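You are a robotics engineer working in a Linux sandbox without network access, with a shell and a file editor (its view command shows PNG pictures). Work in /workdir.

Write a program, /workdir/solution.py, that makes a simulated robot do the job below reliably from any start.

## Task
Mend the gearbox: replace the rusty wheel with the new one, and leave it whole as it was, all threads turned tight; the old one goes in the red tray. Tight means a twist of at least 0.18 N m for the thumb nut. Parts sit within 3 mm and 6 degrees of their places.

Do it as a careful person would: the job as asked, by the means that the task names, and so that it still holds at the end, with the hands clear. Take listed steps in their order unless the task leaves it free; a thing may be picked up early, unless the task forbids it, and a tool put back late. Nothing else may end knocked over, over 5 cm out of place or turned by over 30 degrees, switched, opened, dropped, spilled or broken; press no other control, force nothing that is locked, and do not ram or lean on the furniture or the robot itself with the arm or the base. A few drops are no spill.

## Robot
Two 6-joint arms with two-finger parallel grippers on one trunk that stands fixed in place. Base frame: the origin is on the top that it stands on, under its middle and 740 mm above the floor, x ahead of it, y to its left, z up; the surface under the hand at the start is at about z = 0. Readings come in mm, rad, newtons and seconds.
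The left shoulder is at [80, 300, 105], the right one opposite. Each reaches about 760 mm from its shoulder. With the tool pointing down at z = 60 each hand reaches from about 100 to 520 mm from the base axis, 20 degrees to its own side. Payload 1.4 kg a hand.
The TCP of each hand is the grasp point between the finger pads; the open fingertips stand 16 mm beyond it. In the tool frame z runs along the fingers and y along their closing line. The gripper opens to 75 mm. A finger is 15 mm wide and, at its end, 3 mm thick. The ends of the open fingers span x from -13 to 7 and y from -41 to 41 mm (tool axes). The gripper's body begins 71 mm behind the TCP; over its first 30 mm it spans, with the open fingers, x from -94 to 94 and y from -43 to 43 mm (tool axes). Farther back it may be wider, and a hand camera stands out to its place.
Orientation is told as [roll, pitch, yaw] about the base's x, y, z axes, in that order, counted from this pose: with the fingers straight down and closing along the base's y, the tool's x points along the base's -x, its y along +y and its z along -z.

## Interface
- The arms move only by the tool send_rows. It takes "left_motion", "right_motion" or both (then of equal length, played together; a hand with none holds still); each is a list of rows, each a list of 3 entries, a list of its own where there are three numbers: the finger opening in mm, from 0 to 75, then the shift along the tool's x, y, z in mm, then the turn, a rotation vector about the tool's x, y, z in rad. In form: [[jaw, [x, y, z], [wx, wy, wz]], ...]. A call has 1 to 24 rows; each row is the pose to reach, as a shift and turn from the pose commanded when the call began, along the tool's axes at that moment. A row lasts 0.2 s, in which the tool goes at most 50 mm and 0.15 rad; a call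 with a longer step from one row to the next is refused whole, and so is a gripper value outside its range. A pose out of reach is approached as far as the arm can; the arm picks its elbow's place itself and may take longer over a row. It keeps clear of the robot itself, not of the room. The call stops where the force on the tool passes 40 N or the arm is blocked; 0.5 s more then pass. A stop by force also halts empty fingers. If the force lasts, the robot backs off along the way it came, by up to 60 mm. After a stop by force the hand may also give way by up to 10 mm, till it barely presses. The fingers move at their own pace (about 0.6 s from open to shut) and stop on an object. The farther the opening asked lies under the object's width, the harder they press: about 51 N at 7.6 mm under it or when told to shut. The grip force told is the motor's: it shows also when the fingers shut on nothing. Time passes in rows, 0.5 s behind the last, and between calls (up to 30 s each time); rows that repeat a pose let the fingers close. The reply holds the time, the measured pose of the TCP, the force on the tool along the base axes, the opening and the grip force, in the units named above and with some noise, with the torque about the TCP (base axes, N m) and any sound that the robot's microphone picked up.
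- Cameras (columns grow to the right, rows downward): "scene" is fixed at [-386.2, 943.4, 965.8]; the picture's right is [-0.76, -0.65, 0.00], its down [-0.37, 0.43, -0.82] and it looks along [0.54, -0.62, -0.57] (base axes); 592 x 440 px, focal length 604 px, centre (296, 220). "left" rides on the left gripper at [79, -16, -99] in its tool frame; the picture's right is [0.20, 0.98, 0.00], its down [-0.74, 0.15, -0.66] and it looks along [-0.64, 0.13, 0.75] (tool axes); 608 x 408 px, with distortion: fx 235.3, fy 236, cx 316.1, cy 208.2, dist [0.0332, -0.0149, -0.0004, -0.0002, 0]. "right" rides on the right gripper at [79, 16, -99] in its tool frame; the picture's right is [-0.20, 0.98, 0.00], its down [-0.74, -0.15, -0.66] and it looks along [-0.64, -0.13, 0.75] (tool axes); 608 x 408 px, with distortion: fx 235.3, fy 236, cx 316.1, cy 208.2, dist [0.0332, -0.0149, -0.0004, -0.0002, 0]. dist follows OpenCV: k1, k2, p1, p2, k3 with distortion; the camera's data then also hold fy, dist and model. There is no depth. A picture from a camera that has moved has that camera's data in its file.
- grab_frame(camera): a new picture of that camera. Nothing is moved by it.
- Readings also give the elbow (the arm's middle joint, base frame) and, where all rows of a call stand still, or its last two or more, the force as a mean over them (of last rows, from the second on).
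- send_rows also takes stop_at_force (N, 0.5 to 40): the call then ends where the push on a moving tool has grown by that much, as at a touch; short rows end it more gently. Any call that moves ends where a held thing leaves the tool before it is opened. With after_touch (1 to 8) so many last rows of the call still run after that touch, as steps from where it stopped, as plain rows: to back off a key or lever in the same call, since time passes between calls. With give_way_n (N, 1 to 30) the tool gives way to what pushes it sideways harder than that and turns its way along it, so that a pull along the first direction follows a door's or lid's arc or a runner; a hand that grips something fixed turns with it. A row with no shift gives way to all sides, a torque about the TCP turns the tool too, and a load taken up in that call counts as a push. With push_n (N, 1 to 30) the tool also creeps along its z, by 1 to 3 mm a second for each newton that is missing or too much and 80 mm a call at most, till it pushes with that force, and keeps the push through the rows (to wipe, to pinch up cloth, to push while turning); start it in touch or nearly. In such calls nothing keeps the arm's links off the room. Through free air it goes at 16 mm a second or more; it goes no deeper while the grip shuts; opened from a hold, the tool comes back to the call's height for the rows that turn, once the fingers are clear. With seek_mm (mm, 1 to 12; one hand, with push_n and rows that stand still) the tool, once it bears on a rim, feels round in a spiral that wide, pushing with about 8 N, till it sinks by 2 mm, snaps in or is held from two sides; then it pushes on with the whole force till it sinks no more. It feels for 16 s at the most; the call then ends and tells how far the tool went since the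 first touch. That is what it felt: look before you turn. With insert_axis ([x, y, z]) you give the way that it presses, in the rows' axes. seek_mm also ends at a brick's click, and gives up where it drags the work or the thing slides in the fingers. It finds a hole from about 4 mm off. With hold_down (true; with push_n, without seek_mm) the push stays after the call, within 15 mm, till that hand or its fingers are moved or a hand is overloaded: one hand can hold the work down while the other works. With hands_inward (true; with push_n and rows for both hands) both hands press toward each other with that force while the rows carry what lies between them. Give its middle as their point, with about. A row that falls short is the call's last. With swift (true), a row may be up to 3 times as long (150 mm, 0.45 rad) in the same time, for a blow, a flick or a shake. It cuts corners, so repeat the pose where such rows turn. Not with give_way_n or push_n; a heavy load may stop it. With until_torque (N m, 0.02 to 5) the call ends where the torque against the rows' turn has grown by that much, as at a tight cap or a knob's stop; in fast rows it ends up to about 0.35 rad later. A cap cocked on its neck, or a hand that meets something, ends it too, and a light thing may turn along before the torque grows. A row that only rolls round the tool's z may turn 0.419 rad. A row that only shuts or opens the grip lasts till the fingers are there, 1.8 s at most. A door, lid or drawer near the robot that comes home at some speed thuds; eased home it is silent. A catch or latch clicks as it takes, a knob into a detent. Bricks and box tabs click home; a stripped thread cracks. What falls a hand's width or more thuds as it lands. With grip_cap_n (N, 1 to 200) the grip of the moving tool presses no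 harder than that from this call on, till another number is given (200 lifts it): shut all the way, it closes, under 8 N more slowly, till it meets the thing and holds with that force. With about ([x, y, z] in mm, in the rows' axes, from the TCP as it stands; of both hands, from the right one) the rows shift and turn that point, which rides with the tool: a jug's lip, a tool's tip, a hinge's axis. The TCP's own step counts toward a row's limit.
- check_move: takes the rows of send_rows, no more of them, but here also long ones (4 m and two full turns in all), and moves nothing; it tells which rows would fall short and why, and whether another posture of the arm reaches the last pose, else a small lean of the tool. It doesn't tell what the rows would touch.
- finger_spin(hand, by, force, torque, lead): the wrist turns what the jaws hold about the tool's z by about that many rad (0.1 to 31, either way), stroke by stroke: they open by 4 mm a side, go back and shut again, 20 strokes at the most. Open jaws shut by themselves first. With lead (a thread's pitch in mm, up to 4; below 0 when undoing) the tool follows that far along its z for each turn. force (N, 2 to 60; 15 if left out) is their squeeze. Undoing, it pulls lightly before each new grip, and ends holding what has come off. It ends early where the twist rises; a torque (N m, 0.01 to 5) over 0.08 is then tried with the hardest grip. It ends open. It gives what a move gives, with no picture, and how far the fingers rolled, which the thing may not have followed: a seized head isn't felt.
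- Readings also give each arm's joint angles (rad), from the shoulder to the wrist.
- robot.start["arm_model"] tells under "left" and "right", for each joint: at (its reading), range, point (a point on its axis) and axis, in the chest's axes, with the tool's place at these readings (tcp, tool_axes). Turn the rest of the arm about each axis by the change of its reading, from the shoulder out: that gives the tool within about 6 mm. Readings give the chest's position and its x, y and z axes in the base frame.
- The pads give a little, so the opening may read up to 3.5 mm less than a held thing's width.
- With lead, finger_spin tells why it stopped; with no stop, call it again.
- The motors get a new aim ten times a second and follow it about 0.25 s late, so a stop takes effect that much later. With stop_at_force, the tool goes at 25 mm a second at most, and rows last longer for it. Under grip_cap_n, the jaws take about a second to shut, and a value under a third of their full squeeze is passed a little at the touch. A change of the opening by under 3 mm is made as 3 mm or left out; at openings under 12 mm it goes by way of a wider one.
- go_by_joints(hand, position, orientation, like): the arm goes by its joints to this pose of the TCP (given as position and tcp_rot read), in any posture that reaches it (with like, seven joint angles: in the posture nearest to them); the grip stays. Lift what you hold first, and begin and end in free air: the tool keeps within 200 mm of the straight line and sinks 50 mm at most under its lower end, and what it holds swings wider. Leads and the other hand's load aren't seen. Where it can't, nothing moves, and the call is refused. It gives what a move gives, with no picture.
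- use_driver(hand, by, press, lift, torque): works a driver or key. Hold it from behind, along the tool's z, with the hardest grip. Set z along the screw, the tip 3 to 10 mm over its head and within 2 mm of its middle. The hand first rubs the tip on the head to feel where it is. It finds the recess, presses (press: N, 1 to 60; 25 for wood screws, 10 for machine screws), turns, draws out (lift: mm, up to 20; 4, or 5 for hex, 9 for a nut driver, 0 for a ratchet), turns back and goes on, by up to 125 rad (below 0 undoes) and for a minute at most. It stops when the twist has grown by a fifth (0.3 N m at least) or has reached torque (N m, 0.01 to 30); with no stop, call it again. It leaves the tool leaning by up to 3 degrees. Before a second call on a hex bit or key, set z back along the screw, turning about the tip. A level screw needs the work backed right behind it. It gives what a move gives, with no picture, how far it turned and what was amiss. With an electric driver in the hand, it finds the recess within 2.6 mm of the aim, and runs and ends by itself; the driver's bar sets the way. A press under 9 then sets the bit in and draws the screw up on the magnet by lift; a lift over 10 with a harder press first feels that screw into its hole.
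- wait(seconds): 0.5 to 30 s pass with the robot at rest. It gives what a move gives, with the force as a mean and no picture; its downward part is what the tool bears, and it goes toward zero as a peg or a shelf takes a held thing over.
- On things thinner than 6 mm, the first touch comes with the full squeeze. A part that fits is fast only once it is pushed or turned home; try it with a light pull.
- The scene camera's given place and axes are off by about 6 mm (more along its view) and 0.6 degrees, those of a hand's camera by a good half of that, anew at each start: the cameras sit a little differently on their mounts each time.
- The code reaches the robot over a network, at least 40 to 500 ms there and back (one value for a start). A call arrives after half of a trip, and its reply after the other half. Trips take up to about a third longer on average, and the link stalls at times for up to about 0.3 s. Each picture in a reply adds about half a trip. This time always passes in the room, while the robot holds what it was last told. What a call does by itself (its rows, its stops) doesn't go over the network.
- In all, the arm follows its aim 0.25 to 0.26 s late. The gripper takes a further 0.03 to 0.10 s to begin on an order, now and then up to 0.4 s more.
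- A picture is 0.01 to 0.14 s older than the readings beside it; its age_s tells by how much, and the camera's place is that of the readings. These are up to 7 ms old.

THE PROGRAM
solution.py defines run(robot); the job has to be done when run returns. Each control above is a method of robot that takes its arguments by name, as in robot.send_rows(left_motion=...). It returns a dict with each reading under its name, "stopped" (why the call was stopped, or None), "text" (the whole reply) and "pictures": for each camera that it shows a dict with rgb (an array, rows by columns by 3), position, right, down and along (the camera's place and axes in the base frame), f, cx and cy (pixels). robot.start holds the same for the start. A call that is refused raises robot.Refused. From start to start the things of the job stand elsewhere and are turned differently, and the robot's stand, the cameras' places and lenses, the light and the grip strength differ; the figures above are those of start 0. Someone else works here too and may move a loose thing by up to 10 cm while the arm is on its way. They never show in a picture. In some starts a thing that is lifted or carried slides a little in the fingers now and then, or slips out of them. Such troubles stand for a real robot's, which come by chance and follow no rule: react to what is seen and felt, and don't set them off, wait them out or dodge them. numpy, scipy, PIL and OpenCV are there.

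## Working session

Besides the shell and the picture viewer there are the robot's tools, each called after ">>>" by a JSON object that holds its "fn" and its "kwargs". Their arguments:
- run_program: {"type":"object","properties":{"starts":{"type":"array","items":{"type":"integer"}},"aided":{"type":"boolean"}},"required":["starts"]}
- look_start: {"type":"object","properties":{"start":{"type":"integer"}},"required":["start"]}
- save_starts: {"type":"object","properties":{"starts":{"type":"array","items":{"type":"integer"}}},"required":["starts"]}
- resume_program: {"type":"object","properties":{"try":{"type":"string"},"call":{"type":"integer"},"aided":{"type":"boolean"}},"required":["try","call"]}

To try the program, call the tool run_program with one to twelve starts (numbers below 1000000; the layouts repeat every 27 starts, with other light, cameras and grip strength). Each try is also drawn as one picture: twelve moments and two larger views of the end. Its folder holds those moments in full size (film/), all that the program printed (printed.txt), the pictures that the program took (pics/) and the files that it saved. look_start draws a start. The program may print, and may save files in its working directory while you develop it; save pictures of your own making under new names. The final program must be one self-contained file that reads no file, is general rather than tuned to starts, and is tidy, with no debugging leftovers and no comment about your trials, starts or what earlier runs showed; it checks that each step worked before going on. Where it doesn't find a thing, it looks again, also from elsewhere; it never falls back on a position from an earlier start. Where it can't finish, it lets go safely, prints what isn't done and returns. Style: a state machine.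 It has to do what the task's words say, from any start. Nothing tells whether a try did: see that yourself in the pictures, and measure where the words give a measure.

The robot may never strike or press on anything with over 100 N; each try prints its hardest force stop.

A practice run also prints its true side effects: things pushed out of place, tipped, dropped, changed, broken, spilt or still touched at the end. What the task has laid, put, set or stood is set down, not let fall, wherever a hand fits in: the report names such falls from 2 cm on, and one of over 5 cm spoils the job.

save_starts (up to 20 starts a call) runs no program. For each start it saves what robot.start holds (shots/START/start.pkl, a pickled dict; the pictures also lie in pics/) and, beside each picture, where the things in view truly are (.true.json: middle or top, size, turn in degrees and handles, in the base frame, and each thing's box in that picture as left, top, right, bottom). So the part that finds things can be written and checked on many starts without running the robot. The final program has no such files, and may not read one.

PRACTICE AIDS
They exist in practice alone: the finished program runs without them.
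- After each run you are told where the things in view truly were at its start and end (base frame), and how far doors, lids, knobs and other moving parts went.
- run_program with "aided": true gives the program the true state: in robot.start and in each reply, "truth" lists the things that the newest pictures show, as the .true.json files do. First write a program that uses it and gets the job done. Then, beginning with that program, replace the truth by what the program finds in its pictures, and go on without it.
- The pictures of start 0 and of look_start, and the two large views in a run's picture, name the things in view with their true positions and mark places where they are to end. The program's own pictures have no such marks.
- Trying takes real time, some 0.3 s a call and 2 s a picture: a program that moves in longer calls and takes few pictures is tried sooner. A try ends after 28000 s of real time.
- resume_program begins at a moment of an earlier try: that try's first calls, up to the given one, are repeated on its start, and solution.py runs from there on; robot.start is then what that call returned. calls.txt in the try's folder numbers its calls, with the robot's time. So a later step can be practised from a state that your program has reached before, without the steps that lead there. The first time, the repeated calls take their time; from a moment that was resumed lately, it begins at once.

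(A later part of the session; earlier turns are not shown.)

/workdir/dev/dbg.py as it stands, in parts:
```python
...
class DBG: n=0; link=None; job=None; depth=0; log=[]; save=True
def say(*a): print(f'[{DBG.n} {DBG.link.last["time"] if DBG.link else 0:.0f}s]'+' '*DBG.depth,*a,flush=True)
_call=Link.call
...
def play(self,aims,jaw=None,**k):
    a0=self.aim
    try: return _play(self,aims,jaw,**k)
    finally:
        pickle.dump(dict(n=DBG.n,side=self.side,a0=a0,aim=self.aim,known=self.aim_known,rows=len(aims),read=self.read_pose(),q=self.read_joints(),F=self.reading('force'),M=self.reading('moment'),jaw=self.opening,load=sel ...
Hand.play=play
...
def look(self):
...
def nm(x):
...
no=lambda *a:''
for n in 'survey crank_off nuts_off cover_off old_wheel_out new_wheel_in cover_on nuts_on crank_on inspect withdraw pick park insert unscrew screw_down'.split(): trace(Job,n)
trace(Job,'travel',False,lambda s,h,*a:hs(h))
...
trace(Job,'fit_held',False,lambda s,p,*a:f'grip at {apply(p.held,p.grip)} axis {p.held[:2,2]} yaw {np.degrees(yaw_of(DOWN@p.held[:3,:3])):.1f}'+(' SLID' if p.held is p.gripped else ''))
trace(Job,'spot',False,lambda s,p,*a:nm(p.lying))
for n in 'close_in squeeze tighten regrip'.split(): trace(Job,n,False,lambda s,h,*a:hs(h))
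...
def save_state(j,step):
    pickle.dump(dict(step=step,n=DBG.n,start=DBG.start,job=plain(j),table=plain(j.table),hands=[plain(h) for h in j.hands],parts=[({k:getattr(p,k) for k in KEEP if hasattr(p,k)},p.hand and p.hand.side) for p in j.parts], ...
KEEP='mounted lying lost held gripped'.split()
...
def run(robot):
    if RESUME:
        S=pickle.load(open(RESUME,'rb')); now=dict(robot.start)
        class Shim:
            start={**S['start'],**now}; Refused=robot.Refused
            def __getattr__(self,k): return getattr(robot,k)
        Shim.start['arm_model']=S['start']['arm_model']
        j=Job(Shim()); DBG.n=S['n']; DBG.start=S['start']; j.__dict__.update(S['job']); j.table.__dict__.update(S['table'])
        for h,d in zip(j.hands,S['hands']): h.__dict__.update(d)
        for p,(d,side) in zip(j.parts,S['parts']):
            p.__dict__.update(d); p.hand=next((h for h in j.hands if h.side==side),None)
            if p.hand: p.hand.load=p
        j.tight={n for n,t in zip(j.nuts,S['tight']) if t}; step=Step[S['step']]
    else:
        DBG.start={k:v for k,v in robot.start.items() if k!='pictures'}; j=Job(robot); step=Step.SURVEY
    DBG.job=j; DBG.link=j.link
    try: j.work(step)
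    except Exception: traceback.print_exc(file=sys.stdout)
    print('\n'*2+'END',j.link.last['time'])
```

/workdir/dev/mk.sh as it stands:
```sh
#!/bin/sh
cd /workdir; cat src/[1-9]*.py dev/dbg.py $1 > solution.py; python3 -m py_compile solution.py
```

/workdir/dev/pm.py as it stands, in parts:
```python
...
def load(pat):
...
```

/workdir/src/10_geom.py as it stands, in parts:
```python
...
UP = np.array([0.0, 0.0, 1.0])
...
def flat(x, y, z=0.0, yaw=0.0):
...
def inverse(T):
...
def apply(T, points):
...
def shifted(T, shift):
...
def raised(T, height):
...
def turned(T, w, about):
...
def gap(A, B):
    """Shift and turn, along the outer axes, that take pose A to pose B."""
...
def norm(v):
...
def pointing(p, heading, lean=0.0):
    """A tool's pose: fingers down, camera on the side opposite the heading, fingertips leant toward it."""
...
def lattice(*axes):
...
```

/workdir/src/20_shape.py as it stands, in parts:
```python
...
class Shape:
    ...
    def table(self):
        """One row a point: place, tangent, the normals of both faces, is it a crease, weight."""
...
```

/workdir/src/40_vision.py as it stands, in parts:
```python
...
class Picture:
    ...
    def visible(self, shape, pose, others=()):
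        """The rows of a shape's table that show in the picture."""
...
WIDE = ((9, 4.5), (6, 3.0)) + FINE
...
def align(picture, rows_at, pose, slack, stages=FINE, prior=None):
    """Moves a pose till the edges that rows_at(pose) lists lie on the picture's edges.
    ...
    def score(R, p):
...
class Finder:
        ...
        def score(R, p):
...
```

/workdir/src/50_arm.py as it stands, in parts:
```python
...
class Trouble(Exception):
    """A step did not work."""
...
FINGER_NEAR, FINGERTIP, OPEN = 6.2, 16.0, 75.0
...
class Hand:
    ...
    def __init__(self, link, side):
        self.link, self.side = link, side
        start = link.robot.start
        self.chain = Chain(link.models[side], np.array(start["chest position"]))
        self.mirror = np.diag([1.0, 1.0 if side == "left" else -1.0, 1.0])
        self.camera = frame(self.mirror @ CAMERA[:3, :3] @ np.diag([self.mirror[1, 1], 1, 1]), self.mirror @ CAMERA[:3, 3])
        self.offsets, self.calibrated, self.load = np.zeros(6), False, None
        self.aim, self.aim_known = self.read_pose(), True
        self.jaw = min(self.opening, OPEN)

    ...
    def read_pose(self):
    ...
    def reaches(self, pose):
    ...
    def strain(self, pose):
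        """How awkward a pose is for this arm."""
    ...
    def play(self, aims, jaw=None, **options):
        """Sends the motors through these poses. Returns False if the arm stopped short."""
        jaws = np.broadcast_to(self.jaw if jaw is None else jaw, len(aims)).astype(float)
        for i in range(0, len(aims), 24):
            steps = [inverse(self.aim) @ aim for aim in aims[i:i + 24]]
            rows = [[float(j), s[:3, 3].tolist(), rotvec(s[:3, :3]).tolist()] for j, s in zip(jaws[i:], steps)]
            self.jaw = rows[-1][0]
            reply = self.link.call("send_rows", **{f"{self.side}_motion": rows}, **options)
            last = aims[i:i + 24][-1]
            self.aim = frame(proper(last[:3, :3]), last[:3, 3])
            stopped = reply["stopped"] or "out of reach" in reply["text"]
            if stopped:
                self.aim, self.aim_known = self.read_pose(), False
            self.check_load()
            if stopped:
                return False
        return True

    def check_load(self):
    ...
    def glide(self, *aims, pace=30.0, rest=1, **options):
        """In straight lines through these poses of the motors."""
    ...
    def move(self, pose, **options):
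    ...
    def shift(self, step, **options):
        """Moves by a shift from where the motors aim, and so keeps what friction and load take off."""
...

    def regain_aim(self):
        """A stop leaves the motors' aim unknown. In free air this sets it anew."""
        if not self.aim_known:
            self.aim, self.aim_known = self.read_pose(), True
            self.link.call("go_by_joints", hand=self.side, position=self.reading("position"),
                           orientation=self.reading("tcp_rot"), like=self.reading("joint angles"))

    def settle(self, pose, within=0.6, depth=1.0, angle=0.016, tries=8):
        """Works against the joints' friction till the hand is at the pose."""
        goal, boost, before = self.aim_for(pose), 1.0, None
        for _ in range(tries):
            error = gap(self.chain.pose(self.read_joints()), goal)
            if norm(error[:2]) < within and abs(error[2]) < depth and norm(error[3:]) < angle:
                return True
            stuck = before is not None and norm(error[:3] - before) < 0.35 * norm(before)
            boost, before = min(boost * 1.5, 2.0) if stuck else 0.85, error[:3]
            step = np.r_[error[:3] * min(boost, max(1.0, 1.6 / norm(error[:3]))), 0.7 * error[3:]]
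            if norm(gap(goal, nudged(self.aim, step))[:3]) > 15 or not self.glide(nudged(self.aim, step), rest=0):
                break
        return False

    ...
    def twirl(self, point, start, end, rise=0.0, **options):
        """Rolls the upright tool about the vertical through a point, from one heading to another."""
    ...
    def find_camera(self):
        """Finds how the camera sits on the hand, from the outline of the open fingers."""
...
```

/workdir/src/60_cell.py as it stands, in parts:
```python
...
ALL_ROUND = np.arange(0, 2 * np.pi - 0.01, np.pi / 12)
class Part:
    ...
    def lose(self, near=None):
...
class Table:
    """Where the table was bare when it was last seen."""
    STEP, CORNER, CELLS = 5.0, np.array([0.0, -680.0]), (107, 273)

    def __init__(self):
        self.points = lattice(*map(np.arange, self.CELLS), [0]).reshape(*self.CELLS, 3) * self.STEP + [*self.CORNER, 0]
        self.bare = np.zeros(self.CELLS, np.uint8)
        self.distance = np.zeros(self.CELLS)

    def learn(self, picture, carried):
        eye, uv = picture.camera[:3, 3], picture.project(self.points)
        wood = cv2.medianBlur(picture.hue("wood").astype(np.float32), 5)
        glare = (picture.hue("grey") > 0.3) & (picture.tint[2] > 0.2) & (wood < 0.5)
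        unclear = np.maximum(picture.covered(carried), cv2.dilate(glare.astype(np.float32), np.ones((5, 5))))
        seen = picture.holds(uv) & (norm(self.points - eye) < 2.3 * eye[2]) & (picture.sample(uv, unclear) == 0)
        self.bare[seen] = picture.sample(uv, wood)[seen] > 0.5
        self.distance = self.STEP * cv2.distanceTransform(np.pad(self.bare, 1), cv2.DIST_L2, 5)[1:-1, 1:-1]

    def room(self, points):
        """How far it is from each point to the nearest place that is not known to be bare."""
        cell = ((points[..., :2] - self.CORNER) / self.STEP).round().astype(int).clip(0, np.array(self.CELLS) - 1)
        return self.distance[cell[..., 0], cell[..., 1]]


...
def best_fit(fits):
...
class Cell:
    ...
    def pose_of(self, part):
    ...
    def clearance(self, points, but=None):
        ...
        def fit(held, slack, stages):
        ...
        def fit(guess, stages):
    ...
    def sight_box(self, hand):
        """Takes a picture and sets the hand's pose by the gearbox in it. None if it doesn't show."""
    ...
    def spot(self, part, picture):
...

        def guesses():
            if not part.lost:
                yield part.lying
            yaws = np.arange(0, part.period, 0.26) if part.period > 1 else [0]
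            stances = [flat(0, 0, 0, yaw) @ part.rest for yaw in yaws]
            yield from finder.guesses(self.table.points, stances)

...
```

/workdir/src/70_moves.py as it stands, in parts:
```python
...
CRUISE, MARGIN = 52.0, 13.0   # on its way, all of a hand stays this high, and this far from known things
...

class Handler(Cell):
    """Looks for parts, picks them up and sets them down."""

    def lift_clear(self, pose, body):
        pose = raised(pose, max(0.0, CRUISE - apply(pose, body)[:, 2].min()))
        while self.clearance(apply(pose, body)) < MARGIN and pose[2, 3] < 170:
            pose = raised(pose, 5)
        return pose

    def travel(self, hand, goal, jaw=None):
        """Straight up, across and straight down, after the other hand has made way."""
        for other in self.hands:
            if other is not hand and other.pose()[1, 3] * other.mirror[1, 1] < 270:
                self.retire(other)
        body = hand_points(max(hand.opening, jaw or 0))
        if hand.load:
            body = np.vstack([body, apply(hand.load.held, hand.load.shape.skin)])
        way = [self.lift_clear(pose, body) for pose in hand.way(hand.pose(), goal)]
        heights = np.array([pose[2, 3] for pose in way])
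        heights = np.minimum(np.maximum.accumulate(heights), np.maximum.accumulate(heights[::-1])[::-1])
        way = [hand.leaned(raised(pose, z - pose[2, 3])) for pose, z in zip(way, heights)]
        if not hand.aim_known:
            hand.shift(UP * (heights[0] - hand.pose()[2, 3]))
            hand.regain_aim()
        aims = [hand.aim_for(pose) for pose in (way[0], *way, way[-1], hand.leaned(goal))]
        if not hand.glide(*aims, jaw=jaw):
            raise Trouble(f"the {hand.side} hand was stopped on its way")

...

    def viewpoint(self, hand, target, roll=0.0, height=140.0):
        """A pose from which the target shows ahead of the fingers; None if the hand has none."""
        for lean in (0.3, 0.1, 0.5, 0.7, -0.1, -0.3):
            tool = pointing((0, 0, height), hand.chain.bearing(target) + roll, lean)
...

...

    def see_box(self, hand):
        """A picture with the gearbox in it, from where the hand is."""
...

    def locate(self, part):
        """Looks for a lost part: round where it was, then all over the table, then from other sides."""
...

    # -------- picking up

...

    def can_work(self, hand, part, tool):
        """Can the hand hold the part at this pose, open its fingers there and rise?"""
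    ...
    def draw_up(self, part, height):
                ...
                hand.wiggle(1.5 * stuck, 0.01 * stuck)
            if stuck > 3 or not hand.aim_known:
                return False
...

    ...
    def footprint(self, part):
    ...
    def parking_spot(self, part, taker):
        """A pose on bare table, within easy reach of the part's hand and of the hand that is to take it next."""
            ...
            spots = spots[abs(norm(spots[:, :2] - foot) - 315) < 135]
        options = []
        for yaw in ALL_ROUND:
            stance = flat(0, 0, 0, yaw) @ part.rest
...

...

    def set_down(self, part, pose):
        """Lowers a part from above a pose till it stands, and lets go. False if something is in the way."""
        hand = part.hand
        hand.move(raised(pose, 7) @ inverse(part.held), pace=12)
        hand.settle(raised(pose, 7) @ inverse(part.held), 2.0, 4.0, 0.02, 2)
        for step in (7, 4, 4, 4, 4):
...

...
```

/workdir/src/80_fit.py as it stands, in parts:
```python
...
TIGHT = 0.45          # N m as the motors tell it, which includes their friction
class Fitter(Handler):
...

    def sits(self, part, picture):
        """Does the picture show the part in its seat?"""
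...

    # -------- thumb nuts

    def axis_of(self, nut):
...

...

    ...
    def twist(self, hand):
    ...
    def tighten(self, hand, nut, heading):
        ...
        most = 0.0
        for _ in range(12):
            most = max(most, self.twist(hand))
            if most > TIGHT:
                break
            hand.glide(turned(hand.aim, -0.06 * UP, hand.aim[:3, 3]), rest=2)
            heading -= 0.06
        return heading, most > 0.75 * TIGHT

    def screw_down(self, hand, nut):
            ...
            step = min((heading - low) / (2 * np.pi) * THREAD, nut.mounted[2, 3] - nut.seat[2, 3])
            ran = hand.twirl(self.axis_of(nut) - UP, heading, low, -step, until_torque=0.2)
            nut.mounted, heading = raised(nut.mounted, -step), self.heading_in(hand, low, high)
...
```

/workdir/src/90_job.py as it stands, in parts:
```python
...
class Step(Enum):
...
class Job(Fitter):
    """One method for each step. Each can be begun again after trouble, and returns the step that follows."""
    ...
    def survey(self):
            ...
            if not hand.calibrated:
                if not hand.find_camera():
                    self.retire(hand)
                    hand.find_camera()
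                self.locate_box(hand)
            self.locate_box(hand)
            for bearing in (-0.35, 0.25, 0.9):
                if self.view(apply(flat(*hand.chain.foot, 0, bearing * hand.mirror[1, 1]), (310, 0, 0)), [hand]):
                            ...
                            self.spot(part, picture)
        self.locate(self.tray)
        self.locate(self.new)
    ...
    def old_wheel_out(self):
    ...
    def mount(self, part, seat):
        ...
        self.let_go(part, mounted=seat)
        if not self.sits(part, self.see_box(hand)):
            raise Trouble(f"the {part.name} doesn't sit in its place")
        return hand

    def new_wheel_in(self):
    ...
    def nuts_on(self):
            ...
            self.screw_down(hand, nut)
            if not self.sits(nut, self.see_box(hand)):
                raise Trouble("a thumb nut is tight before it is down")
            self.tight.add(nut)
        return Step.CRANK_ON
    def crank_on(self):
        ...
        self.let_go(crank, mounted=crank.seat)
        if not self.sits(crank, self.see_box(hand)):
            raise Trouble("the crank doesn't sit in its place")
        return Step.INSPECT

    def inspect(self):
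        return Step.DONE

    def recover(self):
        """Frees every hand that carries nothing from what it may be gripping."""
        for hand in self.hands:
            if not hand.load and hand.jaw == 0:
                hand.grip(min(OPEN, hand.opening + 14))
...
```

```bash
cd /workdir && python3 - <<'E'
import re
def sub(f,a,b,n=1):
    s=open(f).read(); assert s.count(a)>=1,(f,a); open(f,'w').write(s.replace(a,b) if n==0 else s.replace(a,b,n))
# ---- arm
f='src/50_arm.py'
sub(f,"self.aim, self.aim_known = self.read_pose(), True\n        self.jaw","self.aim, self.stopped = self.read_pose(), False\n        self.jaw")
sub(f,'''            stopped = reply["stopped"] or "out of reach" in reply["text"]
            if stopped:
                self.aim, self.aim_known = self.read_pose(), False
            self.check_load()
            if stopped:
                return False''','''            self.stopped = bool(reply["stopped"]) or "out of reach" in reply["text"]
            if self.stopped:
                self.aim = self.read_pose()
            self.check_load()
            if self.stopped:
                return False''')
s=open(f).read(); a=s.index("    def regain_aim"); b=s.index("    def settle"); open(f,'w').write(s[:a]+s[b:])
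# ---- cell
f='src/60_cell.py'
sub(f,"np.array([0.0, -680.0]), (107, 273)","np.array([0.0, -600.0]), (101, 241)")
s=open(f).read(); a=s.index("        def guesses():\n            if not part.lost")
s=s[:a]+'''        def fit(guess):
            pose, share = best_fit(align(picture, lambda T: picture.visible(part.shape, T, others), guess @ phase,
                                         [8, 8, depth, 0.015, 0.015, 0.15], WIDE) for phase in phases)
            colour = finder.score(pose)
            return pose, (share + colour / 4) * (colour > 0.35 and -8 < pose[2, 3] < 25)

        pose, merit = (None, 0) if part.lost else fit(part.lying)
        if merit < 0.62:
            yaws = np.arange(0, part.period, 0.26) if part.period > 1 else [0]
            stances = [flat(0, 0, 0, yaw) @ part.rest for yaw in yaws]
            fits = [fit(guess) for guess in finder.guesses(self.table.points, stances)]
            pose, merit = best_fit([(pose, merit + 0.07), *fits])
        self.merit = merit
        if merit > 0.5:
            part.place(lying=pose)
        return merit > 0.5


'''
open(f,'w').write(s)
# ---- moves
f='src/70_moves.py'
sub(f,'''        if not hand.aim_known:
            hand.shift(UP * (heights[0] - hand.pose()[2, 3]))
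            hand.regain_aim()
''','')
sub(f,"if stuck > 3 or not hand.aim_known:","if stuck > 3 or hand.stopped:")
sub(f,'''class Handler(Cell):
    """Looks for parts, picks them up and sets them down."""
''','''def in_the_open(tool):
    """Is this a place to choose for a hand: off the wall on the right, and off what stands at the back?"""
    return tool[0, 3] < 390 and -405 < tool[1, 3] < 470


class Handler(Cell):
    """Looks for parts, picks them up and sets them down."""

    def __init__(self, robot):
        super().__init__(robot)
        self.used_spots = [np.zeros(3)]
''')
s=open(f).read(); a=s.index("    def viewpoint"); b=s.index("    def see_box")
s=s[:a]+'''    def viewpoint(self, hand, target, roll):
        """A pose from which the target shows ahead of the fingers; None if the hand has none."""
        for lean, above in ((0.15, 0.3), (0.35, 0.3), (0.0, 0.45), (0.55, 0.3), (0.7, 0.2), (-0.15, 0.6), (-0.35, 0.6)):
            tool = pointing((0, 0, 150), hand.chain.bearing(target) + roll, lean)
            camera = tool @ hand.camera
            ray = camera[:3, :3] @ [0, -above, 1]
            tool = shifted(tool, target - camera[:3, 3] - ray * (target[2] - camera[2, 3]) / ray[2])
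            if in_the_open(tool) and hand.reaches(tool):
                return tool
        return None

    def view(self, target, roll=0.0, hands=None):
        """Brings the nearest hand that can to where it sees the target, and returns it."""
        for hand in sorted(hands or self.hands, key=lambda h: norm(target[:2] - h.chain.foot)):
            tool = self.viewpoint(hand, np.asarray(target, float), roll)
            if tool is not None:
                self.travel(hand, tool, None if hand.load else OPEN)
                return hand
        return None

    def overlook(self, hand, outward, radius=205):
        """Brings a hand to where it has a wide view of the table, in a direction turned outward from straight ahead."""
        bearing = outward * hand.mirror[1, 1]
        place = apply(flat(*hand.chain.foot, 0, bearing), (radius, 0, 165))
        self.travel(hand, pointing(place, bearing), None if hand.load else OPEN)

    def locate_box(self, hand):
        for roll in () if self.box is None else (0, 0.5):
            if self.view(apply(self.box, (0, 0, 20)), roll, [hand]) and self.sight_box(hand):
                return
        for outward, radius in ((-0.95, 205), (-0.65, 250), (-1.1, 290), (-0.8, 330), (-0.35, 205)):
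            self.overlook(hand, outward, radius)
            if self.sight_box(hand):
                return
        raise Trouble(f"the {hand.side} hand doesn't find the gearbox")

'''+s[b:]
a=s.index("    def locate(self"); b=s.index("    # -------- picking up")
s=s[:a]+'''    def glimpse(self, part, place, roll):
        """Looks at a place. Where the part shows, that is noted as a place to look again."""
        hand = self.view(place * [1, 1, 0], roll)
        seen = hand is not None and self.spot(part, self.look(hand))
        part.lose(part.lying)
        return seen

    def locate(self, part):
        """Looks for a lost part, round where it was and then all over the table, till two views of it agree."""
        if not part.lost:
            return
        places = lattice([170, 290, 410], np.arange(-450, 451, 150.0), [0])
        near = np.array([330, -330 if part is self.tray else 260, 0]) if part.lying is None else part.lying[:3, 3]
        places = np.vstack([near, places[np.argsort(norm(places - near))]])
        for count, roll in ((1, 0.0), (1, 0.8), (7, 0.0), (4, -0.8), (99, 0.4)):
            for place in places[:count]:
                if not self.glimpse(part, place, roll):
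                    continue
                for turn in (0.5, -0.5):
                    first = part.lying
                    if self.glimpse(part, first[:3, 3], roll + turn) and norm(gap(first, part.lying)[:3]) < 22:
                        return part.place(lying=part.lying)
        raise Trouble(f"the {part.name} is nowhere to be seen")

'''+s[b:]
a=s.index("        options = []\n        for yaw in ALL_ROUND"); b=s.index("    def set_down")
s=s[:a]+'''        costs = norm(spots - self.box[:3, 3]) / 500 + 2.0 * (norm(spots[:, None] - self.used_spots).min(1) < 50)
        options = []
        for yaw in ALL_ROUND:
            stance = flat(0, 0, 0, yaw) @ part.rest
            rooms = self.table.room(spots[:, None] + apply(stance, outline)).min(1, initial=99)
            for spot, cost, room in zip(spots, costs, rooms):
                pose = shifted(stance, spot)
                if room > 14 and abs(hand.roll(pose @ grip)) < 1.6 and in_the_open(pose @ grip):
                    cost += hand.strain(pose @ grip) + max(0, taker.radius(pose) - 350) / 40 + max(0, 50 - room) / 20
                    options.append((cost, pose))
        for _, pose in sorted(options, key=lambda option: option[0])[:300]:
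            if self.clearance(apply(pose, outline)) > 18 and self.can_work(hand, part, pose @ grip):
                return pose
        return None

    def park(self, part, taker=None):
        hand = part.hand
        for attempt in range(8):
            pose = self.parking_spot(part, taker or hand)
            if pose is None:
                self.overlook(hand, (0.3, -0.3, -0.8, -1.1)[attempt % 4], 205 if attempt < 4 else 280)
                self.look(hand)
                continue
            self.used_spots.append(pose[:3, 3])
            self.travel(hand, raised(pose, CRUISE) @ inverse(part.held))
            self.look(hand)
            if self.table.room(apply(pose, self.footprint(part))).min() > 6 and self.set_down(part, pose):
                return
        raise Trouble(f"there is no room for the {part.name}")

'''+s[b:]
open(f,'w').write(s)
sub(f,'''        hand.move(raised(pose, 7) @ inverse(part.held), pace=12)
        hand.settle(''','''        if not hand.move(raised(pose, 7) @ inverse(part.held), pace=12):
            return False
        hand.settle(''')
# ---- fit
f='src/80_fit.py'
sub(f,'''        for _ in range(12):
            most = max(most, self.twist(hand))
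            if most > TIGHT:
                break
            hand.glide(turned(hand.aim, -0.06 * UP, hand.aim[:3, 3]), rest=2)
            heading -= 0.06
''','''        for count in range(12):
            hand.twirl(self.axis_of(nut), heading, heading - 0.06)
            heading, most = heading - 0.06, max(most, self.twist(hand))
            if most > TIGHT or (count > 3 and most < 0.17):
                break
''')
sub(f,"until_torque=0.2)","until_torque=0.26)")
# ---- job
f='src/90_job.py'
s=open(f).read(); a=s.index("            for bearing in (-0.35"); b=s.index("        self.locate(self.tray)")
s=s[:a]+'''            for outward, radius in ((-0.75, 205), (-0.2, 260), (0.35, 205)):
                self.overlook(hand, outward, radius)
                picture = self.look(hand)
                for part in (self.tray, self.new):
                    if part.lying is None and self.spot(part, picture):
                        part.lose(part.lying)
'''+s[b:]
open(f,'w').write(s)
sub(f,'''                    hand.find_camera()
                self.locate_box(hand)
''','''                    hand.find_camera()
                self.locate_box(hand)
''')
# ---- dbg
f='dev/dbg.py'
sub(f,"def say(*a): print(f'[{DBG.n} {DBG.link.last[\"time\"] if DBG.link else 0:.0f}s]'+' '*DBG.depth,*a,flush=True)",
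"import builtins\ndef say(*a): builtins.print(f'[{DBG.n} {DBG.link.last[\"time\"] if DBG.link else 0:.0f}s]'+' '*DBG.depth,*a,file=open('log.txt','a'))\ndef print(*a): say('PRINT',*a); builtins.print(f'[{DBG.n}]',*a)")
sub(f,"known=self.aim_known","known=not self.stopped")
sub(f,"lambda s,p,*a:nm(p.lying))","lambda s,p,*a:nm(p.lying)+f' merit {s.merit:.2f}')")
sub(f,"print('\\n'*2+'END',j.link.last['time'])","print('END',j.link.last['time'])")
sub(f,"except Exception: traceback.print_exc(file=sys.stdout)","except Exception: print(traceback.format_exc())")
sub(f,"withdraw pick park","withdraw locate pick park")
sub(f,"tight=[n in","used=j.used_spots,tight=[n in")
sub(f,"        j.tight={n","        j.used_spots=S['used']; j.tight={n")
E
cat > dev/survey_only.py <<'E'
Job.crank_off=lambda self: Step.DONE
E
sh dev/mk.sh dev/survey_only.py && python3 - <<'E'
exec(open('/workdir/dev/core.py').read())
S=pickle.load(open('/workdir/shots/0/start.pkl','rb'))
class R: start=S
j=Job(R())
for h in j.hands:
    for out,r in ((-0.95, 205), (-0.65, 250), (-1.1, 290), (-0.8, 330), (-0.35, 205),(0.35,205),(-0.2,260),(0.3,280)):
        b=out*h.mirror[1,1]; T=pointing(apply(flat(*h.chain.foot,0,b),(r,0,165)),b); print(h.side,out,r,T[:3,3],round(h.room(T),2))
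E
```

```text
right -0.95 205 [ 179.45 -133.45  165.  ] 0.06
right -0.65 250 [ 259.22 -148.9   165.  ] 0.06
right -1.1 290 [191.74 -41.75 165.  ] 0.03
right -0.8 330 [290.11 -63.47 165.  ] -0.03
right -0.35 205 [ 252.77 -229.91  165.  ] 0.06
right 0.35 205 [ 252.77 -370.49  165.  ] 0.06
right -0.2 260 [ 315.02 -248.55  165.  ] 0.05
right 0.3 280 [ 327.69 -382.95  165.  ] 0.04
left -0.95 205 [179.45 133.05 165.  ] 0.06
left -0.65 250 [259.22 148.5  165.  ] 0.06
left -1.1 290 [191.74  41.35 165.  ] 0.03
left -0.8 330 [290.11  63.07 165.  ] -0.03
left -0.35 205 [252.77 229.51 165.  ] 0.06
left 0.35 205 [252.77 370.09 165.  ] 0.06
left -0.2 260 [315.02 248.15 165.  ] 0.05
left 0.3 280 [327.69 382.55 165.  ] 0.04
```

```bash
cd /workdir && sed -i 's/(radius, 0, 165)/(radius, 0, 155)/' src/70_moves.py && sh dev/mk.sh dev/survey_only.py
```

```text
(no output)
```

>>> {"fn": "run_program", "kwargs": {"starts": [4,9,11,13,18,19,23,15], "aided": true}}

```text
start 4: the program ran to its end; ended at 57 s after 32 calls; force stops 0; side effects: none; picture: runs/017_start4/film.png
truly, at the start (base frame, mm): gearbox housing middle [284.0, 46.0, 29.0], turned -111.0 degrees; new wheel middle [433.0, 267.0, 17.0], turned -7.0 degrees; gear cover middle [241.0, 62.0, 53.0], turned -111.0 degrees; thumb nut middle [275.0, 129.0, 55.0], turned -111.0 degrees; thumb nut middle [223.0, -10.0, 55.0], turned -111.0 degrees; crank middle [288.0, 21.0, 76.0], turned -96.0 degrees; rusty wheel middle [256.0, 79.0, 45.0], turned -111.0 degrees; scrap top [396.0, -238.0, 4.0], turned -97.0 degrees; red tray middle [396.0, -238.0, 16.0], turned -97.0 degrees; green parts tray middle [357.0, 387.0, 6.0], turned -87.0 degrees; opener leaflet middle [595.0, 402.0, 133.0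], turned -91.0 degrees; yellow t-shirt middle [568.0, 67.0, 38.0], its own corners (two of the hem, then the upper outer ends) [[653.0, 56.0, 2.0], [563.0, 40.0, 2.0], [550.0, 167.0, 1.0], [625.0, -8.0, 2.0]], the middle of its top edge [479.0, 127.0, 1.0], 17% lying open
truly, at the end (base frame, mm): gearbox housing middle [284.0, 46.0, 29.0], turned -111.0 degrees; new wheel middle [433.0, 267.0, 17.0], turned -7.0 degrees; gear cover middle [241.0, 62.0, 53.0], turned -111.0 degrees; thumb nut middle [275.0, 129.0, 55.0], turned -111.0 degrees; thumb nut middle [223.0, -10.0, 55.0], turned -111.0 degrees; crank middle [288.0, 21.0, 76.0], turned -96.0 degrees; rusty wheel middle [256.0, 79.0, 45.0], turned -111.0 degrees; scrap top [396.0, -238.0, 4.0], turned -97.0 degrees; green parts tray middle [357.0, 387.0, 6.0], turned -87.0 degrees; red tray middle [396.0, -238.0, 16.0], turned -97.0 degrees; opener leaflet middle [595.0, 402.0, 133.0], turned -91.0 degrees
[32] The gearbox is mended.
[32] END 56.6

start 9: the program ran to its end; ended at 64 s after 32 calls; force stops 0; side effects: none; picture: runs/017_start9/film.png
truly, at the start (base frame, mm): gearbox housing middle [191.0, -30.0, 29.0], turned -86.0 degrees; new wheel middle [157.0, 158.0, 17.0], turned 66.0 degrees; gear cover middle [145.0, -33.0, 53.0], turned -86.0 degrees; thumb nut middle [149.0, 41.0, 55.0], turned -86.0 degrees; thumb nut middle [158.0, -106.0, 55.0], turned -86.0 degrees; crank middle [204.0, -51.0, 76.0], turned -71.0 degrees; rusty wheel middle [152.0, -11.0, 45.0], turned -86.0 degrees; scrap top [358.0, -297.0, 4.0], turned -106.0 degrees; red tray middle [358.0, -297.0, 16.0], turned -106.0 degrees; opener leaflet middle [534.0, 337.0, 133.0], turned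 -99.0 degrees; green parts tray middle [298.0, 232.0, 6.0], turned -63.0 degrees; yellow t-shirt middle [518.0, -33.0, 38.0], its own corners (two of the hem, then the upper outer ends) [[603.0, -44.0, 2.0], [513.0, -60.0, 2.0], [500.0, 67.0, 1.0], [575.0, -108.0, 2.0]], the middle of its top edge [429.0, 27.0, 1.0], 17% lying open
truly, at the end (base frame, mm): gearbox housing middle [191.0, -30.0, 29.0], turned -86.0 degrees; brass gear middle [155.0, -54.0, 46.0], turned -71.0 degrees; new wheel middle [157.0, 158.0, 17.0], turned 66.0 degrees; gear cover middle [145.0, -33.0, 53.0], turned -86.0 degrees; thumb nut middle [149.0, 41.0, 55.0], turned -86.0 degrees; thumb nut middle [158.0, -106.0, 55.0], turned -86.0 degrees; crank middle [204.0, -51.0, 76.0], turned -71.0 degrees; rusty wheel middle [152.0, -11.0, 45.0], turned -86.0 degrees; scrap top [358.0, -297.0, 4.0], turned -106.0 degrees; red tray middle [358.0, -297.0, 16.0], turned -106.0 degrees; green parts tray middle [298.0, 232.0, 6.0], turned -63.0 degrees; opener leaflet middle [534.0, 337.0, 133.0], turned -99.0 degrees; yellow t-shirt middle [518.0, -33.0, 38.0], its own corners (two of the hem, then the upper outer ends) [[603.0, -44.0, 2.0], [513.0, -60.0, 2.0], [500.0, 67.0, 1.0], [575.0, -108.0, 2.0]], the middle of its top edge [429.0, 27.0, 1.0], 17% lying open
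[32] The gearbox is mended.
[32] END 63.7

start 11: the program ran to its end; ended at 93 s after 46 calls; force stops 0; side effects: none; picture: runs/017_start11/film.png
truly, at the start (base frame, mm): gearbox housing middle [323.0, -159.0, 29.0], turned -77.0 degrees; new wheel middle [223.0, 231.0, 17.0], turned -99.0 degrees; gear cover middle [278.0, -169.0, 53.0], turned -77.0 degrees; thumb nut middle [269.0, -96.0, 55.0], turned -77.0 degrees; thumb nut middle [303.0, -240.0, 55.0], turned -77.0 degrees; crank middle [340.0, -177.0, 76.0], turned -62.0 degrees; rusty wheel middle [281.0, -147.0, 45.0], turned -77.0 degrees; scrap top [415.0, -430.0, 4.0], turned -52.0 degrees; red tray middle [415.0, -430.0, 16.0], turned -52.0 degrees; opener leaflet middle [613.0, 239.0, 133.0], turned -90.0 degrees; green parts tray middle [397.0, 98.0, 6.0], turned -89.0 degrees; yellow t-shirt middle [568.0, -133.0, 38.0], its own corners (two of the hem, then the upper outer ends) [[653.0, -144.0, 2.0], [563.0, -160.0, 2.0], [550.0, -33.0, 1.0], [625.0, -208.0, 2.0]], the middle of its top edge [479.0, -73.0, 1.0], 17% lying open
truly, at the end (base frame, mm): gearbox housing middle [323.0, -159.0, 29.0], turned -77.0 degrees; brass gear middle [291.0, -188.0, 46.0], turned -62.0 degrees; new wheel middle [223.0, 231.0, 17.0], turned -99.0 degrees; gear cover middle [278.0, -169.0, 53.0], turned -77.0 degrees; thumb nut middle [269.0, -96.0, 55.0], turned -77.0 degrees; thumb nut middle [303.0, -240.0, 55.0], turned -77.0 degrees; crank middle [340.0, -177.0, 76.0], turned -62.0 degrees; rusty wheel middle [281.0, -147.0, 45.0], turned -77.0 degrees; scrap top [415.0, -430.0, 4.0], turned -52.0 degrees; red tray middle [415.0, -430.0, 16.0], turned -52.0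 degrees; green parts tray middle [397.0, 98.0, 6.0], turned -89.0 degrees; opener leaflet middle [613.0, 239.0, 133.0], turned -90.0 degrees; yellow t-shirt middle [568.0, -133.0, 38.0], its own corners (two of the hem, then the upper outer ends) [[653.0, -144.0, 2.0], [563.0, -160.0, 2.0], [550.0, -33.0, 1.0], [625.0, -208.0, 2.0]], the middle of its top edge [479.0, -73.0, 1.0], 17% lying open
[46] The gearbox is mended.
[46] END 92.4

start 13: the program ran to its end; ended at 60 s after 32 calls; force stops 0; side effects: none; picture: runs/017_start13/film.png
truly, at the start (base frame, mm): gearbox housing middle [304.0, -162.0, 29.0], turned -104.0 degrees; new wheel middle [437.0, 33.0, 17.0], turned 91.0 degrees; gear cover middle [260.0, -151.0, 53.0], turned -104.0 degrees; thumb nut middle [286.0, -81.0, 55.0], turned -104.0 degrees; thumb nut middle [250.0, -225.0, 55.0], turned -104.0 degrees; crank middle [311.0, -186.0, 76.0], turned -89.0 degrees; rusty wheel middle [273.0, -132.0, 45.0], turned -104.0 degrees; scrap top [400.0, -442.0, 4.0], turned -74.0 degrees; red tray middle [400.0, -442.0, 16.0], turned -74.0 degrees; green parts tray middle [397.0, 142.0, 6.0], turned -85.0 degrees; opener leaflet middle [601.0, 212.0, 133.0], turned -88.0 degrees; yellow t-shirt middle [568.0, -133.0, 38.0], its own corners (two of the hem, then the upper outer ends) [[653.0, -144.0, 2.0], [563.0, -160.0, 2.0], [550.0, -33.0, 1.0], [625.0, -208.0, 2.0]], the middle of its top edge [479.0, -73.0, 1.0], 17% lying open; ring nut middle [500.0, 388.0, -268.0], turned -90.0 degrees; glass crate middle [220.0, 313.0, -261.0], turned -90.0 degrees; grey parts tray middle [555.0, 313.0, -275.0], turned -90.0 degrees; pump barrel middle [625.0, 401.0, -236.0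], turned -90.0 degrees
truly, at the end (base frame, mm): gearbox housing middle [304.0, -162.0, 29.0], turned -104.0 degrees; new wheel middle [437.0, 33.0, 17.0], turned 91.0 degrees; gear cover middle [260.0, -151.0, 53.0], turned -104.0 degrees; thumb nut middle [286.0, -81.0, 55.0], turned -104.0 degrees; thumb nut middle [250.0, -225.0, 55.0], turned -104.0 degrees; crank middle [311.0, -186.0, 76.0], turned -89.0 degrees; scrap top [400.0, -442.0, 4.0], turned -74.0 degrees; red tray middle [400.0, -442.0, 16.0], turned -74.0 degrees; green parts tray middle [397.0, 142.0, 6.0], turned -85.0 degrees; yellow t-shirt middle [568.0, -133.0, 38.0], its own corners (two of the hem, then the upper outer ends) [[653.0, -144.0, 2.0], [563.0, -160.0, 2.0], [550.0, -33.0, 1.0], [625.0, -208.0, 2.0]], the middle of its top edge [479.0, -73.0, 1.0], 17% lying open; opener leaflet middle [601.0, 212.0, 133.0], turned -88.0 degrees; glass crate middle [220.0, 313.0, -261.0], turned -90.0 degrees
[32] The gearbox is mended.
[32] END 59.6

start 18: the program ran to its end; ended at 67 s after 32 calls; force stops 0; side effects: none; picture: runs/017_start18/film.png
truly, at the start (base frame, mm): gearbox housing middle [234.0, 66.0, 29.0], turned -53.0 degrees; new wheel middle [343.0, 475.0, 17.0], turned -31.0 degrees; gear cover middle [198.0, 39.0, 53.0], turned -53.0 degrees; thumb nut middle [159.0, 102.0, 55.0], turned -53.0 degrees; thumb nut middle [249.0, -15.0, 55.0], turned -53.0 degrees; crank middle [257.0, 56.0, 76.0], turned -38.0 degrees; rusty wheel middle [191.0, 60.0, 45.0], turned -53.0 degrees; scrap top [368.0, -231.0, 4.0], turned -113.0 degrees; red tray middle [368.0, -231.0, 16.0], turned -113.0 degrees; green parts tray middle [295.0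, 338.0, 6.0], turned -113.0 degrees; opener leaflet middle [526.0, 434.0, 133.0], turned -91.0 degrees; yellow t-shirt middle [518.0, 67.0, 38.0], its own corners (two of the hem, then the upper outer ends) [[603.0, 56.0, 2.0], [513.0, 40.0, 2.0], [500.0, 167.0, 1.0], [575.0, -8.0, 2.0]], the middle of its top edge [429.0, 127.0, 1.0], 17% lying open
truly, at the end (base frame, mm): gearbox housing middle [234.0, 66.0, 29.0], turned -53.0 degrees; new wheel middle [343.0, 475.0, 17.0], turned -31.0 degrees; gear cover middle [198.0, 39.0, 53.0], turned -53.0 degrees; thumb nut middle [249.0, -15.0, 55.0], turned -53.0 degrees; crank middle [257.0, 56.0, 76.0], turned -38.0 degrees; scrap top [368.0, -231.0, 4.0], turned -113.0 degrees; green parts tray middle [295.0, 338.0, 6.0], turned -113.0 degrees; red tray middle [368.0, -231.0, 16.0], turned -113.0 degrees; opener leaflet middle [526.0, 434.0, 133.0], turned -91.0 degrees; yellow t-shirt middle [518.0, 67.0, 38.0], its own corners (two of the hem, then the upper outer ends) [[603.0, 56.0, 2.0], [513.0, 40.0, 2.0], [500.0, 167.0, 1.0], [575.0, -8.0, 2.0]], the middle of its top edge [429.0, 127.0, 1.0], 17% lying open
[32] The gearbox is mended.
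[32] END 67.1

start 19: the program ran to its end; ended at 63 s after 35 calls; force stops 0; side effects: none; picture: runs/017_start19/film.png
truly, at the start (base frame, mm): gearbox housing middle [261.0, -49.0, 29.0], turned -86.0 degrees; gear cover middle [216.0, -52.0, 53.0], turned -86.0 degrees; thumb nut middle [219.0, 22.0, 55.0], turned -86.0 degrees; thumb nut middle [229.0, -126.0, 55.0], turned -86.0 degrees; crank middle [275.0, -71.0, 76.0], turned -71.0 degrees; rusty wheel middle [223.0, -31.0, 45.0], turned -86.0 degrees; scrap top [278.0, -348.0, 4.0], turned -115.0 degrees; opener leaflet middle [536.0, 317.0, 133.0], turned -96.0 degrees; green parts tray middle [294.0, 290.0, 6.0], turned -94.0 degrees; red tray middle [278.0, -348.0, 16.0], turned -115.0 degrees; yellow t-shirt middle [518.0, -33.0, 38.0], its own corners (two of the hem, then the upper outer ends) [[603.0, -44.0, 2.0], [513.0, -60.0, 2.0], [500.0, 67.0, 1.0], [575.0, -108.0, 2.0]], the middle of its top edge [429.0, 27.0, 1.0], 17% lying open; ring nut middle [450.0, 488.0, -268.0], turned -90.0 degrees; grey parts tray middle [505.0, 413.0, -275.0], turned -90.0 degrees; pump barrel middle [575.0, 501.0, -236.0], turned -90.0 degrees
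truly, at the end (base frame, mm): gearbox housing middle [261.0, -49.0, 29.0], turned -86.0 degrees; new wheel middle [175.0, 210.0, 17.0], turned -98.0 degrees; gear cover middle [216.0, -52.0, 53.0], turned -86.0 degrees; thumb nut middle [229.0, -126.0, 55.0], turned -86.0 degrees; crank middle [275.0, -71.0, 76.0], turned -71.0 degrees; scrap top [278.0, -348.0, 4.0], turned -115.0 degrees; red tray middle [278.0, -348.0, 16.0], turned -115.0 degrees; green parts tray middle [294.0, 290.0, 6.0], turned -94.0 degrees; opener leaflet middle [536.0, 317.0, 133.0], turned -96.0 degrees; glass crate middle [170.0, 413.0, -261.0], turned -90.0 degrees; yellow t-shirt middle [518.0, -33.0, 38.0], its own corners (two of the hem, then the upper outer ends) [[603.0, -44.0, 2.0], [513.0, -60.0, 2.0], [500.0, 67.0, 1.0], [575.0, -108.0, 2.0]], the middle of its top edge [429.0, 27.0, 1.0], 17% lying open
[35] The gearbox is mended.
[35] END 63.3

start 23: the program ran to its end; ended at 56 s after 31 calls; force stops 0; side effects: none; picture: runs/017_start23/film.png
truly, at the start (base frame, mm): gearbox housing middle [222.0, -105.0, 29.0], turned -85.0 degrees; new wheel middle [281.0, 171.0, 25.0], turned -173.0 degrees; gear cover middle [177.0, -109.0, 53.0], turned -85.0 degrees; thumb nut middle [178.0, -34.0, 55.0], turned -85.0 degrees; thumb nut middle [192.0, -182.0, 55.0], turned -85.0 degrees; crank middle [237.0, -126.0, 76.0], turned -70.0 degrees; rusty wheel middle [183.0, -87.0, 45.0], turned -85.0 degrees; scrap top [330.0, -398.0, 4.0], turned -66.0 degrees; red tray middle [330.0, -398.0, 16.0], turned -66.0 degrees; opener leaflet middle [545.0, 194.0, 133.0], turned -90.0 degrees; yellow t-shirt middle [517.0, -133.0, 38.0], its own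 corners (two of the hem, then the upper outer ends) [[603.0, -144.0, 2.0], [513.0, -161.0, 2.0], [500.0, -33.0, 1.0], [575.0, -208.0, 2.0]], the middle of its top edge [429.0, -73.0, 1.0], 17% lying open; green parts tray middle [295.0, 134.0, 6.0], turned -97.0 degrees
truly, at the end (base frame, mm): gearbox housing middle [222.0, -105.0, 29.0], turned -85.0 degrees; new wheel middle [281.0, 171.0, 25.0], turned -173.0 degrees; gear cover middle [177.0, -109.0, 53.0], turned -85.0 degrees; thumb nut middle [178.0, -34.0, 55.0], turned -85.0 degrees; rusty wheel middle [183.0, -87.0, 45.0], turned -85.0 degrees; scrap top [330.0, -398.0, 4.0], turned -66.0 degrees; red tray middle [330.0, -398.0, 16.0], turned -66.0 degrees; green parts tray middle [295.0, 134.0, 6.0], turned -97.0 degrees; opener leaflet middle [545.0, 194.0, 133.0], turned -90.0 degrees; yellow t-shirt middle [517.0, -133.0, 38.0], its own corners (two of the hem, then the upper outer ends) [[603.0, -144.0, 2.0], [513.0, -161.0, 2.0], [500.0, -33.0, 1.0], [575.0, -208.0, 2.0]], the middle of its top edge [429.0, -73.0, 1.0], 17% lying open
[31] The gearbox is mended.
[31] END 55.7

start 15: the program ran to its end; ended at 61 s after 32 calls; force stops 0; side effects: none; picture: runs/017_start15/film.png
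truly, at the start (base frame, mm): gearbox housing middle [245.0, 35.0, 29.0], turned -84.0 degrees; new wheel middle [397.0, 247.0, 27.0], turned -57.0 degrees; gear cover middle [199.0, 30.0, 53.0], turned -84.0 degrees; thumb nut middle [199.0, 104.0, 55.0], turned -84.0 degrees; thumb nut middle [216.0, -43.0, 55.0], turned -84.0 degrees; crank middle [259.0, 14.0, 76.0], turned -69.0 degrees; rusty wheel middle [205.0, 52.0, 45.0], turned -84.0 degrees; scrap top [440.0, -199.0, 4.0], turned -75.0 degrees; green parts tray middle [368.0, 260.0, 6.0], turned -93.0 degrees; red tray middle [440.0, -199.0, 16.0], turned -75.0 degrees; opener leaflet middle [574.0, 382.0, 133.0], turned -84.0 degrees; yellow t-shirt middle [568.0, -33.0, 38.0], its own corners (two of the hem, then the upper outer ends) [[653.0, -44.0, 2.0], [563.0, -60.0, 2.0], [550.0, 67.0, 1.0], [625.0, -108.0, 2.0]], the middle of its top edge [479.0, 27.0, 1.0], 17% lying open
truly, at the end (base frame, mm): gearbox housing middle [245.0, 35.0, 29.0], turned -84.0 degrees; new wheel middle [397.0, 247.0, 27.0], turned -57.0 degrees; gear cover middle [199.0, 30.0, 53.0], turned -84.0 degrees; thumb nut middle [216.0, -43.0, 55.0], turned -84.0 degrees; scrap top [440.0, -199.0, 4.0], turned -75.0 degrees; green parts tray middle [368.0, 260.0, 6.0], turned -93.0 degrees; red tray middle [440.0, -199.0, 16.0], turned -75.0 degrees; opener leaflet middle [574.0, 382.0, 133.0], turned -84.0 degrees
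[32] The gearbox is mended.
[32] END 61.1
```

```bash
cd /workdir; for s in 4 9 11 13 18 19 23 15; do echo "== $s"; grep "find_box\|spot\|PRINT\|!!" runs/017_start$s/log.txt | sed 's/ [0-9]*s\] *< /] /; s/find_box . = /B/; s/spot //; s/ \. = / /; s/merit //; s/ t[0-9.]*>/>/; s/False None/-/; s/red tray/T/; s/new wheel/W/; s/True //' | tr '\n' ' ' | cut -c1-1500; echo; done
```

```text
== 4
[3] B(<252.4,61.6,6.5 y-113.6>, 0.61)  [5] B(<251.1,60.6,1.0 y-113.7>, 0.61)  [7] T <394.7,-248.8,-0.5 y82.5> 0.84 [7] W - 0.21 [9] W - 0.30 [11] W - 0.30 [14] B(<250.5,70.7,-2.3 y-109.8>, 0.54)  [16] B(<253.0,58.0,0.1 y-111.0>, 0.54)  [18] W <434.6,263.6,3.0 y-7.6> 0.87 [24] T <391.5,-248.1,-0.5 y82.5> 0.91 [26] T <391.9,-249.9,-1.8 y82.3> 0.91 [28] W <438.1,259.3,1.0 y21.9> 0.97 [30] W <438.3,258.9,2.1 y-8.1> 0.92 [32 57s] PRINT The gearbox is mended. [32 57s] PRINT END 56.6 

== 9
[3] B(<150.1,-24.3,3.0 y-85.2>, 0.63)  [5] B(<150.8,-30.8,1.7 y-85.5>, 0.58)  [7] T <352.8,-300.6,-0.7 y73.5> 0.88 [7] W <153.5,152.9,-1.5 y-24.4> 0.83 [14] B(<160.6,-25.5,2.5 y-87.8>, 0.59)  [16] B(<158.0,-35.1,0.7 y-88.1>, 0.60)  [24] T <348.1,-300.1,0.7 y73.9> 0.91 [26] T <350.3,-300.5,-1.8 y73.1> 0.89 [28] W <162.4,158.6,-1.1 y3.6> 0.85 [30] W <161.6,160.0,-2.0 y4.0> 0.90 [32 64s] PRINT The gearbox is mended. [32 64s] PRINT END 63.7 

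== 11
[3] B(<279.6,-206.1,-2.8 y-79.5>, 0.64)  [5] B(<306.2,-176.7,-0.9 y-80.1>, 0.65)  [7] T - 0.07 [7] W <221.9,470.5,11.5 y-6.9> 0.69 [9] T <436.2,-437.8,0.7 y129.3> 0.84 [14] B(<291.4,-149.3,-6.7 y-78.0>, 0.61)  [16] B(<307.6,-167.7,-0.0 y-76.2>, 0.58)  [24] T <439.1,-436.5,0.8 y127.9> 1.01 [26] T <438.1,-436.4,1.4 y127.9> 0.99 [28] W False <221.9,470.5,11.5 y-6.9> 0.30 [30] W False <221.9,470.5,11.5 y-6.9> 0.30 [32] W False <221.9,470.5,11.5 y-6.9> 0.30 [34] W False <221.9,470.5,11.5 y-6.9> 0.21 [36] W False <221.9,470.5,11.5 y-6.9> 0.37 [39] W False <221.9,470.5,11.5 y-6.9> 0.30 [43] W <239.8,235.4,2.8 y-9.0> 0.91 [45] W <241.3,235.0,-1.3 y-9.0> 0.93 [46 92s] PRINT The gearbox is mended. [46 92s] PRINT END 92.4 

== 13
[3] B(<261.8,-133.0,1.4 y-104.8>, 0.60)  [5] B(<260.7,-155.2,-0.3 y-105.1>, 0.63)  [7] T - 0.07 [7] W <425.1,31.4,-0.0 y1.5> 0.84 [9] T <388.6,-449.8,0.5 y105.8> 0.94 [14] B(<276.8,-123.7,-8.7 y-102.0>, 0.50)  [16] B(<266.1,-162.1,-0.8 y-106.0>, 0.51)  [24] T <385.6,-452.5,0.4 y105.5> 0.99 [26] T <385.4,-451.2,-0.5 y106.0> 0.91 [28] W <437.5,15.3,-0.9 y-1.8> 0.87 [30] W <437.3,13.9,1.1 y-1.4> 0.85 [32 60s] PRINT The gearbox is mended. [32 60s] PRINT END 59.6 

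== 18
[3] B(<205.4,53.4,4.9 y-52.1>, 0.58)  [5] B(<196.3,45.1,3.4 y-52.5>, 0.59)  [7] T <360.0,-234.5,-0.2 y68.3> 0.85 [7] W - 0.22 [9] W - 0.26 [11] W - 0.31 [14] B(<205.2,36.7,3.5 y-52.7>, 0.58)  [16] B(<202.7,43.3,-0.4 y-52.5>, 0.60)  [18] W - 0.43 [20] W - 0.45 [22] W <336.7,475.3,-0.9 y-1.8> 0.93 [24] T <359.1,-232.5,-1.5 y68.0> 0.90 [26] T <359.4,-234.8,-1.1 y67.6> 0.93 [29] W <337.0,475.4,-0.9 y-1.4> 1.00 [31] W <338.2,474.2,-1.3 y-1.6> 0.97 [32 67s] PRINT The gearbox is mended. [32 67s] PRINT END 67.1 

== 19
[3] B(<222.8,-41.9,4.2 y-86.5>, 0.54)  [5] B(<221.0,-51.2,0.2 y-86.7>, 0.55)  [7] T - 0.07 [7] W <170.9,201.4,-1.0 y-8.0> 0.70 [9] T - 0.36 [11] T <266.2,-355.6,1.4 y65.2> 0.85 [14] B(<226.2,-40.8,-0.2 y-86.9>, 0.59)  [16] B(<229.1,-55.1,-0.2 y-87.9>, 0.61)  [24] T <267.3,-354.8,1.6 y65.4> 0.87 [26] T <268.4,-355.3,1.7 y65.4> 0.90 [29] W False <170.9,201.4,-1.0 y-8.0> 0.45 [31] W <174.7,208.0,6.9 y-7.8> 0.84 [33] W <172.4,211.3,5.2 y-7.8> 0.85 [35 63s] PRINT The gearbox is mended. [35 63s] PRINT END 63.3 

== 23
[3] B(<183.6,-98.6,0.3 y-87.4>, 0.63)  [5] B(<177.2,-106.9,0.8 y-87.4>, 0.62)  [7] T - 0.07 [7] W - 0.29 [9] T <319.5,-403.1,0.9 y113.1> 0.80 [9] W - 0.43 [11] W - 0.07 [14] B(<190.6,-102.9,4.8 y-85.0>, 0.64)  [16] B(<183.0,-111.0,-0.6 y-86.5>, 0.66)  [18] W <283.6,168.2,4.1 y4.4> 0.98 [24] T <323.0,-404.4,0.4 y112.8> 0.95 [26] T <321.9,-404.1,0.7 y112.6> 0.92 [28] W <282.1,167.8,3.6 y4.4> 1.02 [30] W <282.6,168.1,3.6 y4.2> 0.98 [31 56s] PRINT The gearbox is mended. [31 56s] PRINT END 55.7 

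== 15
[3] B(<206.6,33.0,0.3 y-82.2>, 0.53)  [5] B(<206.8,35.8,1.1 y-82.5>, 0.55)  [7] T - 0.29 [7] W - 0.43 [9] T <436.1,-200.7,-0.3 y106.0> 0.82 [9] W - 0.07 [11] W - 0.07 [14] B(<199.7,18.7,4.8 y-84.2>, 0.55)  [16] B(<208.0,33.2,0.1 y-83.4>, 0.56)  [18] W <398.2,254.5,7.8 y3.2> 0.76 [24] T <437.2,-198.0,0.5 y105.8> 0.90 [26] T <437.9,-201.2,0.7 y105.7> 0.91 [29] W <393.5,257.2,7.8 y2.5> 0.92 [31] W <394.5,257.2,6.7 y3.0> 0.90 [32 61s] PRINT The gearbox is mended. [32 61s] PRINT END 61.1 
```

```bash
cd /workdir && python3 - <<'E'
def sub(f,a,b,n=1):
    s=open(f).read(); assert s.count(a)>=1,(f,a); open(f,'w').write(s.replace(a,b) if n==0 else s.replace(a,b,n))
sub('src/60_cell.py',"if merit < 0.62:","if merit < 0.72:")
f='src/90_job.py'
sub(f,'''    def inspect(self):
        return Step.DONE
''','''    def inspect(self):
        for part in (self.tray, self.old):
            if not part.hand:
                part.lose(part.lying)
        self.old_wheel_out()
        return Step.DONE
''')
sub(f,'''        if not self.sits(part, self.see_box(hand)):
            raise Trouble(f"the {part.name} doesn't sit in its place")
        return hand
''','''        self.check_seat(part, hand)
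        return hand
''')
sub(f,'''            if not self.sits(nut, self.see_box(hand)):
                raise Trouble("a thumb nut is tight before it is down")
''','''            self.check_seat(nut, hand)
''')
sub(f,'''        if not self.sits(crank, self.see_box(hand)):
            raise Trouble("the crank doesn't sit in its place")
''','''        self.check_seat(crank, hand)
''')
f='src/80_fit.py'
sub(f,'''    # -------- thumb nuts
''','''    def check_seat(self, part, hand):
        for roll in (0.0, 0.7, -0.7, None):
            picture = self.sight_box(hand)
            if picture and self.sits(part, picture):
                return
            if roll is not None:
                self.view(self.pose_of(part)[:3, 3], roll, [hand])
        raise Trouble(f"the {part.name} doesn't sit in its place")

    # -------- thumb nuts
''')
E
sh dev/mk.sh
```

```text
(no output)
```

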